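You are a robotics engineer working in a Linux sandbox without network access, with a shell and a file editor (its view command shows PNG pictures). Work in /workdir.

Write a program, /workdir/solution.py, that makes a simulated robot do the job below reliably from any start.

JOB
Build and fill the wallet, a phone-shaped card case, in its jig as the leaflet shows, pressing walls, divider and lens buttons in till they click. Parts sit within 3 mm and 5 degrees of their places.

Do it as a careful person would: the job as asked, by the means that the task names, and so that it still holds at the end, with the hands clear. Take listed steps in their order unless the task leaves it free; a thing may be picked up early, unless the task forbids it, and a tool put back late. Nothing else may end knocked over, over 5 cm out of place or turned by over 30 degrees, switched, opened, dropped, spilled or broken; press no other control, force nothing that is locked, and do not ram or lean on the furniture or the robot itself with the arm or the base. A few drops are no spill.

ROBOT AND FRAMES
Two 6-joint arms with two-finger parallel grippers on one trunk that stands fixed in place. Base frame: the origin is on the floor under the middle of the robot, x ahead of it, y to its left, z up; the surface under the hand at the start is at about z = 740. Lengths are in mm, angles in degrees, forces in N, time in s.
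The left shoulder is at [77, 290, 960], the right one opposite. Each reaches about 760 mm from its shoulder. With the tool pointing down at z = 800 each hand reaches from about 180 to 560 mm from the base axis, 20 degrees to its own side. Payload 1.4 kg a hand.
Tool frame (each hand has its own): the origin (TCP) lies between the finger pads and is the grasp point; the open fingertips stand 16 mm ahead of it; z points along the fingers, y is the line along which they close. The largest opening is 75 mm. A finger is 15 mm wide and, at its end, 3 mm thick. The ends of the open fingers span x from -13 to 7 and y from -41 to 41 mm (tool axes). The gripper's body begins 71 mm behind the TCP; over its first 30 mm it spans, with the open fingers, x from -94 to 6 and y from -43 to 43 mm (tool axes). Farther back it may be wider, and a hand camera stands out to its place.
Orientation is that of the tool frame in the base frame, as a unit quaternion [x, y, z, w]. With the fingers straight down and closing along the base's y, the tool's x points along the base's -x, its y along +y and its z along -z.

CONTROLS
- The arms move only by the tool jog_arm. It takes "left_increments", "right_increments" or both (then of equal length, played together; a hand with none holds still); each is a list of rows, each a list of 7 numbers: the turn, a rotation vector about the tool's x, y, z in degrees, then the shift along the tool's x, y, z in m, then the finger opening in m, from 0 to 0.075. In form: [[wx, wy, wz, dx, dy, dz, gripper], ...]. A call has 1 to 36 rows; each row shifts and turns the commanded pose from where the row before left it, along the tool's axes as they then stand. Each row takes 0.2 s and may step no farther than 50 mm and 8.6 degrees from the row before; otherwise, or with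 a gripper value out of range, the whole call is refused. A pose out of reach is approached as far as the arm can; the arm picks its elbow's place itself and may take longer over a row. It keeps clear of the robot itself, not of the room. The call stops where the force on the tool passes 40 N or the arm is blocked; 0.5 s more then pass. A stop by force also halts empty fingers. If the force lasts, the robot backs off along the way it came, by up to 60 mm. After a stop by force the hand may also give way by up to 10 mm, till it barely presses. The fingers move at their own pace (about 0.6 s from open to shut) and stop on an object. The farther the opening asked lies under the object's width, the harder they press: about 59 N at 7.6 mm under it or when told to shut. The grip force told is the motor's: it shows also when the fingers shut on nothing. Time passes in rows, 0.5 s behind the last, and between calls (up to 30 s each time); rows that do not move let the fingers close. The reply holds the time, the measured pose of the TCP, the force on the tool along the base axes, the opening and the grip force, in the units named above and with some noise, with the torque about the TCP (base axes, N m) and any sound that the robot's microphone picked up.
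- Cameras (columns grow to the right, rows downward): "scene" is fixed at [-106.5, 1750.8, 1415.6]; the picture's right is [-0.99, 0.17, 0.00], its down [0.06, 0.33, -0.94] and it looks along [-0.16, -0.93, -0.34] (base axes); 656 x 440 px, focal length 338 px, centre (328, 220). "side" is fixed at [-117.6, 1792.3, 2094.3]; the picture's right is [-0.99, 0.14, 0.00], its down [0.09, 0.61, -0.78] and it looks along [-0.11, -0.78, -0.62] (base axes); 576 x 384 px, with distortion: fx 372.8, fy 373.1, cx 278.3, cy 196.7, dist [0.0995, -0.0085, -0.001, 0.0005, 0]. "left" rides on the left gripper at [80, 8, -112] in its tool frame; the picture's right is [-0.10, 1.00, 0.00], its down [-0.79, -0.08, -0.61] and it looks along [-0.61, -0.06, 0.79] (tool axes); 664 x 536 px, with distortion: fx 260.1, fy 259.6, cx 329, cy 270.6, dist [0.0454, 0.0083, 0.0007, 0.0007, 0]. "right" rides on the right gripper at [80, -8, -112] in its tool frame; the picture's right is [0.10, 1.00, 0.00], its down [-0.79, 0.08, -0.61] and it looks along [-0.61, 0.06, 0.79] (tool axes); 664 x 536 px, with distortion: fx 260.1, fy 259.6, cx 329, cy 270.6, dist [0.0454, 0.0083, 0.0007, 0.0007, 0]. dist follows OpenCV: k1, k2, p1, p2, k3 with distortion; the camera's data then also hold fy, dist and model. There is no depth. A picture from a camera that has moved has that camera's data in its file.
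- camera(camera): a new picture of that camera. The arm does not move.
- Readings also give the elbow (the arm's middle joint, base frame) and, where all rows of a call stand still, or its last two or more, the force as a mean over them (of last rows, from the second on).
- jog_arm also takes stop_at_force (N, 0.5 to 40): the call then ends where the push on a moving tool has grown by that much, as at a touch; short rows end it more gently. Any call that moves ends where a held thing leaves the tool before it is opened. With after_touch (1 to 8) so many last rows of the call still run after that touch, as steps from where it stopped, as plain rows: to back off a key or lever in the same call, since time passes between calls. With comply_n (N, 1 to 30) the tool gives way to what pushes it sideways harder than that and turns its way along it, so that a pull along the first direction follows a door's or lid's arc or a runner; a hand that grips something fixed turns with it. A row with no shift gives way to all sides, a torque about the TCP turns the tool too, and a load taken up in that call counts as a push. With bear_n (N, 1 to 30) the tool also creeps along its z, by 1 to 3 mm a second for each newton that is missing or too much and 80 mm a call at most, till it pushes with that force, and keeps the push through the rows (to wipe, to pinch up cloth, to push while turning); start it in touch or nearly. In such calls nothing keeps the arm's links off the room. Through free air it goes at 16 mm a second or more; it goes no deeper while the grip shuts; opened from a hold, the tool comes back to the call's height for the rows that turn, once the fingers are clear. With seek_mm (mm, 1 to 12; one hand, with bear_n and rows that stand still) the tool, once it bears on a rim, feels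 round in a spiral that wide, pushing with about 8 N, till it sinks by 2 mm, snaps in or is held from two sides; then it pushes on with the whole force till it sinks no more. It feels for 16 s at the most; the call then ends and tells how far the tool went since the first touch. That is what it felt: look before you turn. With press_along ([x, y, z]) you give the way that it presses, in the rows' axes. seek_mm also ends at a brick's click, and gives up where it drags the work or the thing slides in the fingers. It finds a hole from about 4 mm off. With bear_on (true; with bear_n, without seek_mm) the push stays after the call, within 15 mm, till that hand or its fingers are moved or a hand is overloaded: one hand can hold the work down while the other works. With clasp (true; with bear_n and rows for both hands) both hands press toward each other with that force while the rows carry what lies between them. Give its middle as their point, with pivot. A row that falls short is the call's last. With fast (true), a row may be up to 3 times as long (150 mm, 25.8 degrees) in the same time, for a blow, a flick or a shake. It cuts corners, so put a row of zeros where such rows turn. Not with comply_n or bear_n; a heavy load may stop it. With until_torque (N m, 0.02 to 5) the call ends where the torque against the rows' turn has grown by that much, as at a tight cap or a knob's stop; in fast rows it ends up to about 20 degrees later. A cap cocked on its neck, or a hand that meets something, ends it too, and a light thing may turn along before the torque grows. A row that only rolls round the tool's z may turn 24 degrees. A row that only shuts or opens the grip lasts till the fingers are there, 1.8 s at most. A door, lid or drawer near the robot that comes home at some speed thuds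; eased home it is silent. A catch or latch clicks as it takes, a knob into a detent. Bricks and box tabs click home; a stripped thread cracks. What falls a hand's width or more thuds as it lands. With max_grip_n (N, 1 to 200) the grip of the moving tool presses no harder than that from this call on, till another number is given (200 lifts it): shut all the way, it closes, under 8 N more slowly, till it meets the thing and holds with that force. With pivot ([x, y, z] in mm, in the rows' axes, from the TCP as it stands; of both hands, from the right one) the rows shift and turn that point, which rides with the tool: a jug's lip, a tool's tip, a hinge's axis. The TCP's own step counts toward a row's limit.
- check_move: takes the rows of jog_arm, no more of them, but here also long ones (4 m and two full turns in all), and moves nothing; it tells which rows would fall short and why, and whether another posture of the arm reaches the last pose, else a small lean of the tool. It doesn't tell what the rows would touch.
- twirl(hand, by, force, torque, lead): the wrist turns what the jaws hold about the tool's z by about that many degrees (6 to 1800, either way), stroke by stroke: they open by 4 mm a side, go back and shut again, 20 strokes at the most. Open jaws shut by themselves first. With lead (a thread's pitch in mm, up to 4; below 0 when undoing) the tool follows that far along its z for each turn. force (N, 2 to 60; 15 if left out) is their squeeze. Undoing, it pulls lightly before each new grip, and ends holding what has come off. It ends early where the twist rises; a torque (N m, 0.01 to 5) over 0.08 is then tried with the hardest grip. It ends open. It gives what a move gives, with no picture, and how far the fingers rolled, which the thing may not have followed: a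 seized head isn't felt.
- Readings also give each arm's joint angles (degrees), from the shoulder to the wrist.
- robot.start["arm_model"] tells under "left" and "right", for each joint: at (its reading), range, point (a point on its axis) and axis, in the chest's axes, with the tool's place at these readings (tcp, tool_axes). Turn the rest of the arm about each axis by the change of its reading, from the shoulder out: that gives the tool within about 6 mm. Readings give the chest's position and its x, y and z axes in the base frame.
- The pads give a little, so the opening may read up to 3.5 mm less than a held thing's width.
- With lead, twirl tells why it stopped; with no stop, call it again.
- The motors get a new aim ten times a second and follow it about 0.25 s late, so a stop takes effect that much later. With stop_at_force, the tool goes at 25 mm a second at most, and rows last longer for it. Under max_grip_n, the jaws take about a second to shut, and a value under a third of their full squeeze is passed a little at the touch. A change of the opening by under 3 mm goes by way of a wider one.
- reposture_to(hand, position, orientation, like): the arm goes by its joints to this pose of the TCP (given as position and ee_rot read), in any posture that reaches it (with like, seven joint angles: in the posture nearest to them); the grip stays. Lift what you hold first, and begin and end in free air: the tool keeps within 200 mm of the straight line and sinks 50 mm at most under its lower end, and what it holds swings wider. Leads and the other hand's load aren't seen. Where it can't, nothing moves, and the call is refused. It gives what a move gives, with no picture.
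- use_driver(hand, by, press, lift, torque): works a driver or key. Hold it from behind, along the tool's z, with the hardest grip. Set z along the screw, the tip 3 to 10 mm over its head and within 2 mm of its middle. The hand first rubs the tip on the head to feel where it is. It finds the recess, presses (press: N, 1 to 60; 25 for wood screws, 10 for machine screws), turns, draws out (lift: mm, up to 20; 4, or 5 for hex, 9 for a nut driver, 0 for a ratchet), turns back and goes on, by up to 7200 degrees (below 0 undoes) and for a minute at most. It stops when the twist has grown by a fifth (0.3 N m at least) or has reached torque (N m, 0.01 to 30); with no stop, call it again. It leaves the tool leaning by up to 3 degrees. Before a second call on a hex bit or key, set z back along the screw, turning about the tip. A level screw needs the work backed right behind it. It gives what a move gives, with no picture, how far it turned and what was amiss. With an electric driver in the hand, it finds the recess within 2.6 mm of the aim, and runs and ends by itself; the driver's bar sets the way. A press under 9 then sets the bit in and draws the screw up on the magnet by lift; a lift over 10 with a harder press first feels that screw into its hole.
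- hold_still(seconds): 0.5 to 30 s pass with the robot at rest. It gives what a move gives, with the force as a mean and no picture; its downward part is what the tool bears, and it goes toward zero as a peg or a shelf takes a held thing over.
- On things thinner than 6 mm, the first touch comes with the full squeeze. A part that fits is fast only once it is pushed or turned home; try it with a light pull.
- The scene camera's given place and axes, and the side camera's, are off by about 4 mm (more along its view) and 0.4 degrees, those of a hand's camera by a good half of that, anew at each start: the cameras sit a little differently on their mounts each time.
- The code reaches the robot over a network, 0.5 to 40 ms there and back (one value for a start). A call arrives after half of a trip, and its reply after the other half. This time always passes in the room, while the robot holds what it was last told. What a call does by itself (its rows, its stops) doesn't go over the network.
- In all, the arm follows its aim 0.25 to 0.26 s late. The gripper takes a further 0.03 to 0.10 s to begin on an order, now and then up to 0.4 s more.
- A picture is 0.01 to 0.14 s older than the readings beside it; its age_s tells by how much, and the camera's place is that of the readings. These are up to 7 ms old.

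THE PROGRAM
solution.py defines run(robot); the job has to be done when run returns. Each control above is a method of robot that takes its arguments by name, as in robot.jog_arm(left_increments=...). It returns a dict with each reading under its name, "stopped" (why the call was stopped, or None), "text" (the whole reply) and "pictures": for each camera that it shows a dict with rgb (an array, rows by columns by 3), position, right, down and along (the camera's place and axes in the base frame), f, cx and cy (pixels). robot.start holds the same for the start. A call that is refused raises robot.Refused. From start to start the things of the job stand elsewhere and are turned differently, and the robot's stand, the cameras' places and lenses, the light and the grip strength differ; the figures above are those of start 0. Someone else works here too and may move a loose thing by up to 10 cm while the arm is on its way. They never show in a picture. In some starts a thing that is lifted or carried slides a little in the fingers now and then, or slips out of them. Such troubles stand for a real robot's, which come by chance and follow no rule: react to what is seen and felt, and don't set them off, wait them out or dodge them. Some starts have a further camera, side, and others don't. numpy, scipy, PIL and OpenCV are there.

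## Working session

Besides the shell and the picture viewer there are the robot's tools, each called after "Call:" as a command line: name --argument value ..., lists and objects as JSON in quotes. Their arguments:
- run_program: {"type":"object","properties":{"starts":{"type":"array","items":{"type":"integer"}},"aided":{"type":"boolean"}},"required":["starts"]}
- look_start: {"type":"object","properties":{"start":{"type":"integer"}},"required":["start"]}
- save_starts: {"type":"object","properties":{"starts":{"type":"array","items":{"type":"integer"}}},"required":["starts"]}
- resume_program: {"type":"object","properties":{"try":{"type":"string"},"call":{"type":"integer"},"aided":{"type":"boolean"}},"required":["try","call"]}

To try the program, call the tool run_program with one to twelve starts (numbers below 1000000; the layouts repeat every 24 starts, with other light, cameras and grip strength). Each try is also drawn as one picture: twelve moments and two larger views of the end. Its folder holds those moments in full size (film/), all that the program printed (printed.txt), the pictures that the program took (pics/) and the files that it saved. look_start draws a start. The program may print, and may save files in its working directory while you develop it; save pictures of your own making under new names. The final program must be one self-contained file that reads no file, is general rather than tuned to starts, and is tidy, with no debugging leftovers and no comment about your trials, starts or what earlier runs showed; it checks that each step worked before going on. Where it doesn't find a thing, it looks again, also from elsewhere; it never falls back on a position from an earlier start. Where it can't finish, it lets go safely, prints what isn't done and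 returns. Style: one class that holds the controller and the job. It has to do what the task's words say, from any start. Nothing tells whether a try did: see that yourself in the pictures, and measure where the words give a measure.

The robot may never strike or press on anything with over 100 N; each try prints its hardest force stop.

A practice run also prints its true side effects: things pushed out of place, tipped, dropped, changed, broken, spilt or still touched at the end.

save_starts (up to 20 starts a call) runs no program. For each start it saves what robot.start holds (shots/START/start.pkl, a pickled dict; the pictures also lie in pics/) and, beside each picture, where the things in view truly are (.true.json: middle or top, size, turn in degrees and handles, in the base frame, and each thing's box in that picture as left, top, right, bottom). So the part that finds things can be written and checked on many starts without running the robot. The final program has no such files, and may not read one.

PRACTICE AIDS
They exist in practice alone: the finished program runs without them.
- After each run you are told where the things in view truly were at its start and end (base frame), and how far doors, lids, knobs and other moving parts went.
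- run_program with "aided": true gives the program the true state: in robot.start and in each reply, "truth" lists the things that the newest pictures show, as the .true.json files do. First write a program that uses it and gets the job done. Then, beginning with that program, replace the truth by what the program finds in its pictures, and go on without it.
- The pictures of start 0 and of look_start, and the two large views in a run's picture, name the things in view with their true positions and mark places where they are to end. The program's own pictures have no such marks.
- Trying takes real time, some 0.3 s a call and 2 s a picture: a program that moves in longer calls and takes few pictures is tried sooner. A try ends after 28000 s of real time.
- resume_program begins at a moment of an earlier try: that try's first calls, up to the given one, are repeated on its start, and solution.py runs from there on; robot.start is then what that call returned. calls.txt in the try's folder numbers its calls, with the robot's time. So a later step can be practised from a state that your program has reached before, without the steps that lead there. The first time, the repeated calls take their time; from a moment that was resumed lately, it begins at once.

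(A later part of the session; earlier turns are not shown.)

View /tmp/a.png

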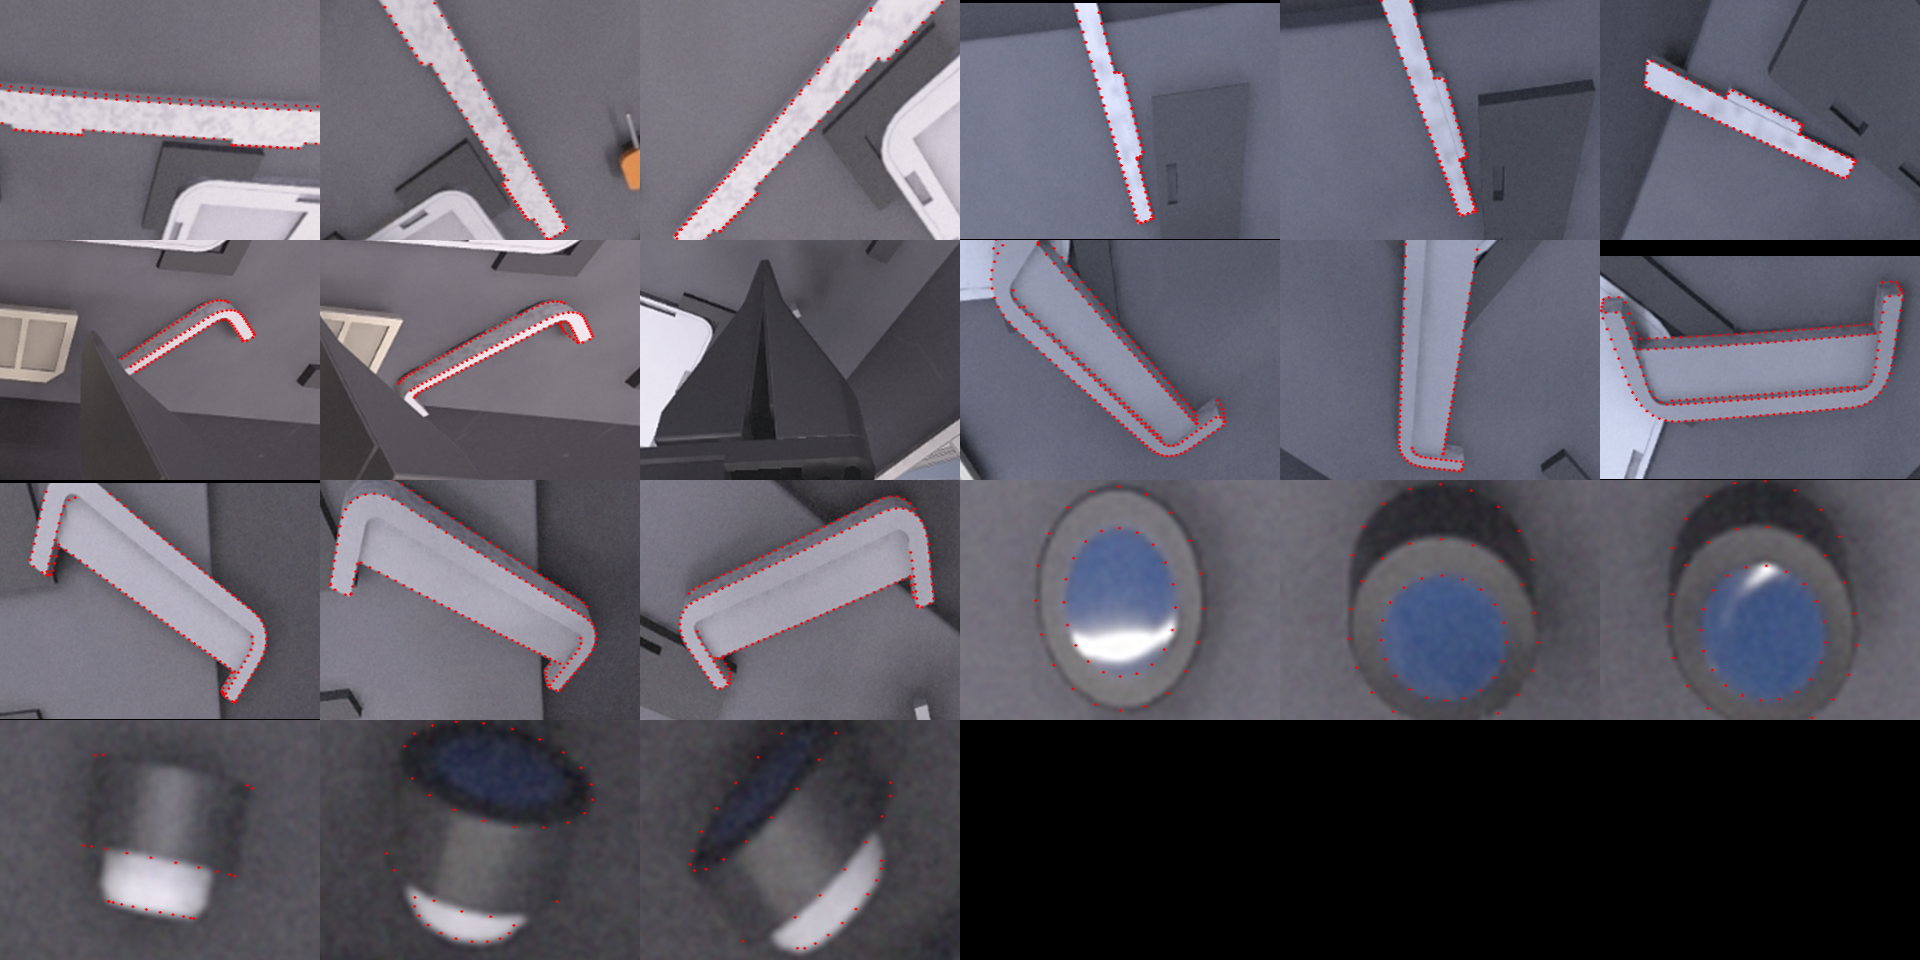

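```bash
cd /workdir && ls -la . src dev runs && wc -l src/* dev/*.py
```

```text
.:
total 44
drwxr-xr-x  8 agent agent 4096 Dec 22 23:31 .
drwxr-xr-x 22 root  root  4096 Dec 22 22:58 ..
drwxr-xr-x  2 agent agent 4096 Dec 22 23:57 dev
drwxr-xr-x  2 agent agent 4096 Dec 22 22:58 pics
drwxr-xr-x  9 agent agent 4096 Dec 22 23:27 runs
drwxr-xr-x 26 agent agent 4096 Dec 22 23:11 shots
-rw-r--r--  1 agent agent 5137 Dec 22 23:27 solution.py
drwxr-xr-x  2 agent agent 4096 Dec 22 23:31 src
drwxr-xr-x  3 agent agent 4096 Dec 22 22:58 start0

dev:
total 46004
drwxr-xr-x 2 agent agent     4096 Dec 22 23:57 .
drwxr-xr-x 8 agent agent     4096 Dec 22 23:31 ..
-rw-r--r-- 1 agent agent     5428 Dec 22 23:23 ba.py
-rw-r--r-- 1 agent agent     6202 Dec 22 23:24 baposes.pkl
-rw-r--r-- 1 agent agent     2544 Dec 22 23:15 base.py
-rw-r--r-- 1 agent agent      626 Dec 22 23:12 e1.py
-rw-r--r-- 1 agent agent     1190 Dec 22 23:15 e2.py
-rw-r--r-- 1 agent agent     1763 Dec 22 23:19 e3.py
-rw-r--r-- 1 agent agent      881 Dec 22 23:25 e4.py
-rw-r--r-- 1 agent agent      912 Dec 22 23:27 e5.py
-rw-r--r-- 1 agent agent     2548 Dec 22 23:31 fitparts.py
-rw-r--r-- 1 agent agent     3476 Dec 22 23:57 fitparts2.py
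-rw-r--r-- 1 agent agent     1758 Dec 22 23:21 geo0.py
-rw-r--r-- 1 agent agent      948 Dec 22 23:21 geo1.py
-rw-r--r-- 1 agent agent     1681 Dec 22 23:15 kin.py
-rw-r--r-- 1 agent agent      588 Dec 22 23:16 mont.py
-rw-r--r-- 1 agent agent     2112 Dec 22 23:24 par.json
-rw-r--r-- 1 agent agent     3362 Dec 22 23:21 poses005.pkl
-rw-r--r-- 1 agent agent 47013587 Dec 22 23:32 pv.pkl
-rw-r--r-- 1 agent agent    11733 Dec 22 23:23 vis.py

runs:
total 36
drwxr-xr-x 9 agent agent 4096 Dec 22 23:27 .
drwxr-xr-x 8 agent agent 4096 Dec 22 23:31 ..
drwxr-xr-x 4 agent agent 4096 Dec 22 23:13 003_start3
drwxr-xr-x 4 agent agent 4096 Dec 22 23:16 004_start3
drwxr-xr-x 4 agent agent 4096 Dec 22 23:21 005_start3
drwxr-xr-x 4 agent agent 4096 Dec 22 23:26 006_start3
drwxr-xr-x 4 agent agent 4096 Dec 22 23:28 007_start11
drwxr-xr-x 4 agent agent 4096 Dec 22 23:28 007_start12
drwxr-xr-x 4 agent agent 4096 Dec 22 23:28 007_start23

src:
total 32
drwxr-xr-x 2 agent agent 4096 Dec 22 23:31 .
drwxr-xr-x 8 agent agent 4096 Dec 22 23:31 ..
-rw-r--r-- 1 agent agent 6988 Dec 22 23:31 a_geom.py
-rw-r--r-- 1 agent agent 1879 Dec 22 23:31 b_parts.py
-rw-r--r-- 1 agent agent 8665 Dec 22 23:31 c_vision.py
  185 src/a_geom.py
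   32 src/b_parts.py
  161 src/c_vision.py
   69 dev/ba.py
   47 dev/base.py
   19 dev/e1.py
   21 dev/e2.py
   33 dev/e3.py
   15 dev/e4.py
   16 dev/e5.py
   35 dev/fitparts.py
   48 dev/fitparts2.py
   32 dev/geo0.py
   15 dev/geo1.py
   34 dev/kin.py
   13 dev/mont.py
  190 dev/vis.py
  965 total
```

```bash
cd /workdir && cat src/a_geom.py src/b_parts.py src/c_vision.py
```

```text
"""Builds and fills the card case wallet with two soft arms.

Lengths are in mm and angles in degrees. Poses are 4 x 4 matrices. Unless a name says
otherwise they are in the board's frame: x along the parts board toward its cards, y across
it toward the leaflet, z the height over the floor.

The joint readings are some degrees off, so the hand cameras do the measuring: each picture
is located by the edges of the board, and each part by its own edges in those pictures.
"""
import itertools
from types import SimpleNamespace as Record

import cv2
import numpy as np
from scipy.spatial.transform import Rotation


# ---------------------------------------------------------------- poses

def rot(v):
    return cv2.Rodrigues(np.radians(np.asarray(v, float)))[0]


def rotvec(T):
    return np.degrees(cv2.Rodrigues(np.ascontiguousarray(T[:3, :3]))[0].ravel())


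def frame(p=(0, 0, 0), R=np.eye(3)):
    T = np.eye(4)
    T[:3, :3], T[:3, 3] = R, p
    return T


def shift(x=0, y=0, z=0):
    return frame((x, y, z))


def turn(x=0, y=0, z=0):
    return frame(R=rot((x, y, z)))


def inv(T):
    return frame(-T[:3, :3].T @ T[:3, 3], T[:3, :3].T)


def apply(T, points):
    return np.asarray(points, float) @ T[:3, :3].T + T[:3, 3]


def norm(v):
    return np.linalg.norm(v, axis=-1)


def unit(v):
    return v / (norm(v)[..., None] + 1e-12)


def nudge(T, d):
    """T shifted by d[:3] and turned about its own origin by d[3:], both in the outer axes."""
    return frame(T[:3, 3] + d[:3], rot(d[3:]) @ T[:3, :3])


def offset(T, T0):
    """The nudge that takes T0 to T."""
    return np.r_[T[:3, 3] - T0[:3, 3], rotvec(T[:3, :3] @ T0[:3, :3].T)]


def near(T, T0, mm, degrees):
    d = offset(T, T0)
    return norm(d[:3]) <= mm and norm(d[3:]) <= degrees


def lean(T):
    """The angle between a pose's z and the vertical."""
    return np.degrees(np.arccos(np.clip(T[2, 2], -1, 1)))


def heading(T):
    return np.degrees(np.arctan2(T[1, 0] - T[0, 1], T[0, 0] + T[1, 1]))


# ---------------------------------------------------------------- shapes

def arc(x, y, r, start, end, n=5):
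    a = np.radians(np.linspace(start, end, n + 1))
    return np.c_[x + r * np.cos(a), y + r * np.sin(a)]


def box(x, y, w, h, r=0, n=5):
    """A rectangle about (x, y); r rounds its corners in n steps."""
    corners = enumerate(((1, -1), (1, 1), (-1, 1), (-1, -1)))
    return np.vstack([arc(x + i * (w / 2 - r), y + j * (h / 2 - r), r, 90 * k - 90, 90 * k, n if r else 0)
                      for k, (i, j) in corners])


def notched(x, y, w, h, cut, side=1):
    """A rectangle with one corner cut off."""
    w, h = w / 2, h / 2
    return np.array([(w, -h), (w, h - cut), (w - cut, h), (-w, h), (-w, -h)]) * (1, side) + (x, y)


def disc(x, y, r):
    return arc(x, y, r, 0, 360, 20)[:-1]


def make_shape(*layers, pitch=2.0):
    """A rigid thing of layers (outlines, bottom, top, colour), with points along all its edges."""
    shape = Record(layers=[])
    points, along = [], []
    for rings, z0, z1, colour in layers:
        start = np.vstack(rings)
        run = np.vstack([np.roll(r, -1, 0) - r for r in rings])
        before = np.vstack([r - np.roll(r, 1, 0) for r in rings])
        shape.layers.append(Record(start=start, run=run, colour=np.array(colour, float),
                                   lo=np.r_[start.min(0), z0], hi=np.r_[start.max(0), z1]))
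        for p, d, b in zip(start, run, before):
            n = norm(d) / pitch
            n = max(1, round(min(n, 20 + n / 3)))
            for z in (z0, z1) if z1 - z0 > 1.2 else (z1,):
                points += [(*(p + d * (i + .5) / n), z) for i in range(n)]
                along += [(*unit(d), 0)] * n
            if z1 - z0 > 2 and unit(d) @ unit(b) < .8:
                n = max(1, round((z1 - z0) / pitch))
                points += [(*p, z0 + (z1 - z0) * (i + .5) / n) for i in range(n)]
                along += [(0, 0, 1)] * n
    shape.points, shape.along = np.array(points), np.array(along, float)
    shape.lo = np.min([layer.lo for layer in shape.layers], 0)
    shape.hi = np.max([layer.hi for layer in shape.layers], 0)
    return shape


def cast(shape, origin, rays, depth):
    """Shortens depth to where each ray meets the shape; gives those rays' mask, colours and normals."""
    hit, colours, normals = np.zeros(len(rays), bool), np.zeros_like(rays), np.zeros_like(rays)
    per = 1 / np.where(np.abs(rays) < 1e-9, 1e-9, rays)

    def crossing(bounds, k):
        a, b = (bounds.lo - origin - .01) * per[k], (bounds.hi - origin + .01) * per[k]
        enter, leave = np.minimum(a, b).max(1), np.maximum(a, b).min(1)
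        return k[(enter <= leave) & (enter < depth[k]) & (leave > 0)]

    some = crossing(shape, np.arange(len(rays)))
    for layer in shape.layers if len(some) else ():
        k = crossing(layer, some)
        if not len(k):
            continue
        d, e, w = rays[k], layer.run, layer.start - origin[:2]
        across = d[:, :1] * e[:, 1] - d[:, 1:2] * e[:, 0]
        across[np.abs(across) < 1e-12] = 1e-12
        side = (w[:, 0] * e[:, 1] - w[:, 1] * e[:, 0]) / across
        share = (w[:, 0] * d[:, 1:2] - w[:, 1] * d[:, :1]) / across
        on = (share >= 0) & (share < 1)
        cap = (np.where(d[:, 2] < 0, layer.hi[2], layer.lo[2]) - origin[2]) * per[k, 2]
        cap[((on & (side > cap[:, None])).sum(1) % 2 == 0) | (cap <= 0)] = np.inf
        z = origin[2] + side * d[:, 2:]
        side = np.where(on & (z >= layer.lo[2]) & (z <= layer.hi[2]) & (side > 0), side, np.inf)
        facing = np.c_[unit(e[side.argmin(1)])[:, ::-1] * (1, -1), np.zeros(len(k))]
        facing[cap <= side.min(1)] = (0, 0, 1)
        facing *= -np.sign((facing * d).sum(1))[:, None]
        first = np.minimum(cap, side.min(1))
        nearer = first < depth[k]
        k = k[nearer]
        depth[k], colours[k], normals[k], hit[k] = first[nearer], layer.colour, facing[nearer], True
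    return hit, colours, normals


def clearance(shape, points, limit=15.):
    """How far each point lies outside the shape (below 0: inside), up to limit."""
    out = np.full(len(points), limit)
    some = np.flatnonzero(((points > shape.lo - limit) & (points < shape.hi + limit)).all(1))
    for layer in shape.layers if len(some) else ():
        k = some[((points[some] > layer.lo - limit) & (points[some] < layer.hi + limit)).all(1)]
        if not len(k):
            continue
        w, e = points[k, None, :2] - layer.start, layer.run
        share = np.clip((w * e).sum(2) / (e * e).sum(1), 0, 1)
        flat = norm(w - share[..., None] * e).min(1)
        spans = (w[..., 1] < 0) != (w[..., 1] < e[:, 1])
        left = (e[:, 0] * w[..., 1] > e[:, 1] * w[..., 0]) == (e[:, 1] > 0)
        flat[(spans & left).sum(1) % 2 == 1] *= -1
        high = np.maximum(layer.lo[2] - points[k, 2], points[k, 2] - layer.hi[2])
        apart = np.where((flat > 0) & (high > 0), np.hypot(flat, high), np.maximum(flat, high))
        out[k] = np.minimum(out[k], apart)
    return out


# ---------------------------------------------------------------- the kit

TABLE, GREY, DARK, WHITE = (42, 42, 46), (80, 80, 88), (55, 55, 58), (215, 215, 220)
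TABLE_Z, BOARD_Z, BACK_Z, STAND_Z = 740., 749., 753.4, 756.
WALL, WALL_HEIGHT, TAB, TAB_HEIGHT = 4.4, 7.6, 2.4, 2.4
OUTLINE = box(0, 0, 162.2, 76.2, 11)

# A finger as two hulls in the tool's frame, y counted outward from its pad.
FINGER = (((7, 0, 16), (7, 2.8, 16), (-2, 0, 16), (-12, 0, 6), (6, 8.5, -6), (6, 1, -6), (-20, 0, -4)),
          ((6, 8.5, -6), (5, 27, -40), (5, 28, -50), (5, 27, -62), (5, 4, -62), (-46, 0, -43), (-20, 0, -4), (6, 1, -6)))


def board_shape():
    corner = np.array([(89.6, 46.6), (59, 46.6), (59, 38.3), (81.3, 38.3), (81.3, 16), (89.6, 16)])
    racks = [[box(-205.2, y, 115.2, 10.5), box(-237.2, y, 20.5, 3.1), box(-173.2, y, 20.5, 3.1)] for y in (92, 52)]
    racks += [[box(-205.2, 12, 69.1, 10.5), box(-205.2, 12, 22.5, 3.1)],
              [box(-245.3, -68, 30.6, 79)], [box(-175.2, -68, 30.6, 79)]]
    return make_shape(([box(0, 0, 619.4, 248.4)], TABLE_Z, BOARD_Z, GREY),
                      *[([corner * sides], BOARD_Z, 752.5, DARK) for sides in itertools.product((-1, 1), repeat=2)],
                      *[(rings, BOARD_Z, 754, DARK) for rings in racks],
                      *[([box(150.1, y, 18.1, 18.1), box(150.1, y, 12, 12)], BOARD_Z, 754, (125, 125, 130))
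                        for y in (-30, -85)])


def back_shape():
    slots = [box(x, y, 20.5, 3.1) for x in (-32, 32) for y in (-34.3, 34.3)]
    slots += [box(-77.3, 0, 3.1, 32.4), box(77.3, 15, 3.1, 12.4), box(77.3, -15, 3.1, 12.4), box(31, 0, 3.1, 22.5)]
    return make_shape(([OUTLINE, *slots, notched(54, 0, 36.7, 58.7, 7.2)], 750.8, BACK_Z, WHITE),
                      ([box(54, 0, 40, 62)], 750.7, 750.8, (175, 175, 180)),
                      ([OUTLINE], BOARD_Z, 750.7, (135, 135, 140)))


# ---------------------------------------------------------------- pictures

def make_view(picture):
    """A picture with its lens; read is where the joints put the camera, pose where it truly is."""
    rgb = picture['rgb']
    axes = np.array([picture['right'], picture['down'], picture['along']]).T
    read = frame(picture['position'], Rotation.from_matrix(axes).as_matrix())
    lens = np.array([[picture['f'], 0, picture['cx']], [0, picture.get('fy', picture['f']), picture['cy']], [0, 0, 1]])
    return Record(rgb=rgb, image=cv2.GaussianBlur(rgb.astype(np.float32), (0, 0), .6), lens=lens,
                  dist=np.array(picture.get('dist', np.zeros(5)), float), size=np.array(rgb.shape[1::-1]),
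                  hidden=np.zeros(rgb.shape[:2], np.uint8), read=read, pose=read, trust=0.)


def project(view, points, pose=None):
    q = apply(inv(view.pose if pose is None else pose), points)
    z = np.maximum(q[..., 2], 1e-3)
    x, y = np.clip(q[..., 0] / z, -2, 2), np.clip(q[..., 1] / z, -2, 2)
    k1, k2, p1, p2, k3 = view.dist
    r = x * x + y * y
    gain = np.maximum(1 + r * (k1 + r * (k2 + r * k3)), .7)
    x, y = x * gain + 2 * p1 * x * y + p2 * (r + 2 * x * x), y * gain + p1 * (r + 2 * y * y) + 2 * p2 * x * y
    return np.stack([x * view.lens[0, 0] + view.lens[0, 2], y * view.lens[1, 1] + view.lens[1, 2]], -1)


def rays_at(view, pixels):
    q = cv2.undistortPoints(np.asarray(pixels, float).reshape(-1, 1, 2), view.lens, view.dist).reshape(-1, 2)
    return unit(np.c_[q, np.ones(len(q))] @ view.pose[:3, :3].T)


def on_plane(view, pixels, z):
    rays, origin = rays_at(view, pixels), view.pose[:3, 3]
    return origin + rays * ((z - origin[2]) / np.minimum(rays[:, 2], -1e-3))[:, None]


def sample(image, pixels):
    """The image at a two-dimensional array of pixels."""
    return cv2.remap(image, pixels.astype(np.float32), None, cv2.INTER_CUBIC, borderMode=cv2.BORDER_REPLICATE)


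def hide_hand(view, mount, gap):
    """Marks what the camera's own hand covers."""
    for side, hull in itertools.product((-1, 1), FINGER):
        pixels = project(view, (np.array(hull) + (0, gap / 2, 0)) * (1, side, 1), mount)
        cv2.fillConvexPoly(view.hidden, cv2.convexHull(pixels.round().astype(np.int32)), 1)
    view.hidden[int(project(view, np.array((6., 0, -56)), mount)[1]):] = 1
    view.hidden = cv2.dilate(view.hidden, np.ones((5, 5), np.uint8))


def shows(view, pixels):
    q = np.clip(pixels.round().astype(int), 0, view.size - 1)
    return ((pixels > 4) & (pixels < view.size - 5)).all(-1) & (view.hidden[q[..., 1], q[..., 0]] == 0)


def trace(origin, rays, things):
    """For each ray: how far it gets, the colour that it should show, and the index of the thing that it meets."""
    depth, colour, who = np.full(len(rays), 1e6), np.tile(np.array(TABLE, float), (len(rays), 1)), np.full(len(rays), -1)
    for i, thing in enumerate(things):
        hit, colours, normals = cast(thing.shape, apply(inv(thing.pose), origin), rays @ thing.pose[:3, :3], depth)
        light = .55 + .45 * np.clip(normals[hit] @ thing.pose[2, :3], -.3, 1)
        colour[hit], who[hit] = colours[hit] * light[:, None], i
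    return depth, colour, who


def edge_normals(view, points, along, pixels):
    return unit(project(view, points + .2 * along) - pixels)[:, ::-1] * (1, -1)


def visible_edges(view, thing, others, contrast=12):
    """The thing's edge points that the view should show (own frame), and the colour step across each."""
    points = apply(thing.pose, thing.shape.points)
    pixels = project(view, points)
    k = np.flatnonzero(shows(view, pixels))
    step = np.zeros((0, 3))
    if len(k):
        across = .35 * edge_normals(view, points[k], thing.shape.along[k] @ thing.pose[:3, :3].T, pixels[k])
        rays = rays_at(view, np.vstack([pixels[k] + across, pixels[k] - across]))
        depth, colour, who = trace(view.pose[:3, 3], rays, [thing] + [t for t in others if t is not thing])
        far, step = norm(points[k] - view.pose[:3, 3]), colour[:len(k)] - colour[len(k):]
        good = (depth.reshape(2, -1).min(0) > far * .995 - 1.2) & (who.reshape(2, -1) == 0).any(0)
        good &= norm(step) > contrast
        k, step = k[good], step[good]
    return Record(points=thing.shape.points[k], along=thing.shape.along[k], step=step)


def match_edges(view, points, along, step, reach):
    """Looks across each edge point for its colour step. Gives the miss in pixels, the step's strength,
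    and the pixels that the point moves across its edge for each mm along x, y and z."""
    pixels = project(view, points)
    across = edge_normals(view, points, along, pixels)
    at = np.arange(-np.ceil(reach) - 1.5, np.ceil(reach) + 1.6, .5)
    line, aside = pixels[:, None] + at[:, None] * across[:, None], .8 * (across[:, ::-1] * (1, -1))[:, None]
    profile = sum(sample(view.image, line + i * aside) for i in (-1, 0, 1)) / 3
    profile = np.einsum('nkc,nc->nk', profile, unit(step))
    slope = profile[:, 2:] - profile[:, :-2]
    before, here, after, at = slope[:, :-2], slope[:, 1:-1], slope[:, 2:], at[2:-2]
    merit = np.minimum(here, .25 * norm(step)[:, None] + .2 * here) * np.exp(-.5 * (at / reach) ** 2)
    merit *= (here >= before) & (here >= after) & (here > 0)
    best = np.arange(len(points)), merit.argmax(1)
    found = merit[best] > 0
    miss = at[best[1]] + .25 * (before - after)[best] / np.minimum((before - 2 * here + after)[best], -1e-6)
    moves = np.stack([((project(view, points + .05 * e) - pixels) * across).sum(1) / .05 for e in np.eye(3)], 1)
    return miss * found, here[best] * found, moves


def stiffness(pose, mm, degrees):
    """The weight of a belief that a pose holds to so many mm and degrees, along and about its own axes."""
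    axes = np.kron(np.eye(2), pose[:3, :3])
    return axes @ np.diag(np.r_[np.broadcast_to(mm, 3), np.broadcast_to(degrees, 3)] ** -2.) @ axes.T


def solve_edges(levers, miss, strength, moves, reach, belief, wish):
    """The nudge that best closes the misses, drawn toward wish by belief; and how well each point then fits."""
    J = np.c_[moves, np.radians(np.cross(levers, moves))]
    d, clear = np.zeros(6), np.clip(strength / 12, 0, 1) ** 2
    for r in (1.8 * reach, 1.2 * reach, .85 * reach):
        w = clear * np.clip(1 - ((miss - J @ d) / r) ** 2, 0, 1) ** 2
        weight = J.T @ (J * w[:, None]) + belief
        d = np.linalg.solve(weight, J.T @ (w * miss) + belief @ wish)
    return d, np.clip(strength / 8, 0, 1) * np.exp(-.5 * ((miss - J @ d) / .6) ** 2), weight


def locate_camera(view, marks, things, reaches, belief):
    """Moves the view's pose till the marks' edges fit; view.trust becomes the share of them that do."""
    start = view.pose
    for i, reach in enumerate(reaches):
        if i in (0, len(reaches) - 2):
            seen = [(t.pose, visible_edges(view, t, things)) for t in marks]
            points = np.vstack([apply(T, e.points) for T, e in seen])
            along = np.vstack([e.along @ T[:3, :3].T for T, e in seen])
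            step = np.vstack([e.step for _, e in seen])
        if len(points) < 40:
            view.trust, view.weight = 0., belief
            return
        miss, strength, moves = match_edges(view, points, along, step, reach)
        d, fits, view.weight = solve_edges(points - view.pose[:3, 3], miss, strength, -moves, reach,
                                           belief, offset(start, view.pose))
        view.pose = nudge(view.pose, d)
    view.trust = np.average(fits, weights=np.minimum(norm(step), 100))


def fit_shape(shape, pose, views, others, reaches, belief, contrast=12):
    """Moves a shape from pose till its edges fit the views. The result's share tells how many of them do."""
    thing = Record(shape=shape, pose=pose, share=0., count=0, weight=belief)
    for i, reach in enumerate(reaches):
        if i % 3 == 0 or i == len(reaches) - 1:
            seen = [(v, visible_edges(v, thing, others, contrast)) for v in views]
            seen = [(v, e) for v, e in seen if len(e.points)]
        if not seen:
            thing.share = 0.
            return thing
        R = thing.pose[:3, :3]
        found = [match_edges(v, apply(thing.pose, e.points), e.along @ R.T, e.step, reach) for v, e in seen]
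        levers = np.vstack([e.points for _, e in seen]) @ R.T
        d, fits, thing.weight = solve_edges(levers, *map(np.concatenate, zip(*found)), reach,
                                            belief, offset(pose, thing.pose))
        thing.pose = nudge(thing.pose, d)
    thing.share = np.average(fits, weights=np.minimum(norm(np.vstack([e.step for _, e in seen])), 100))
    thing.count = fits.sum()
    return thing
```

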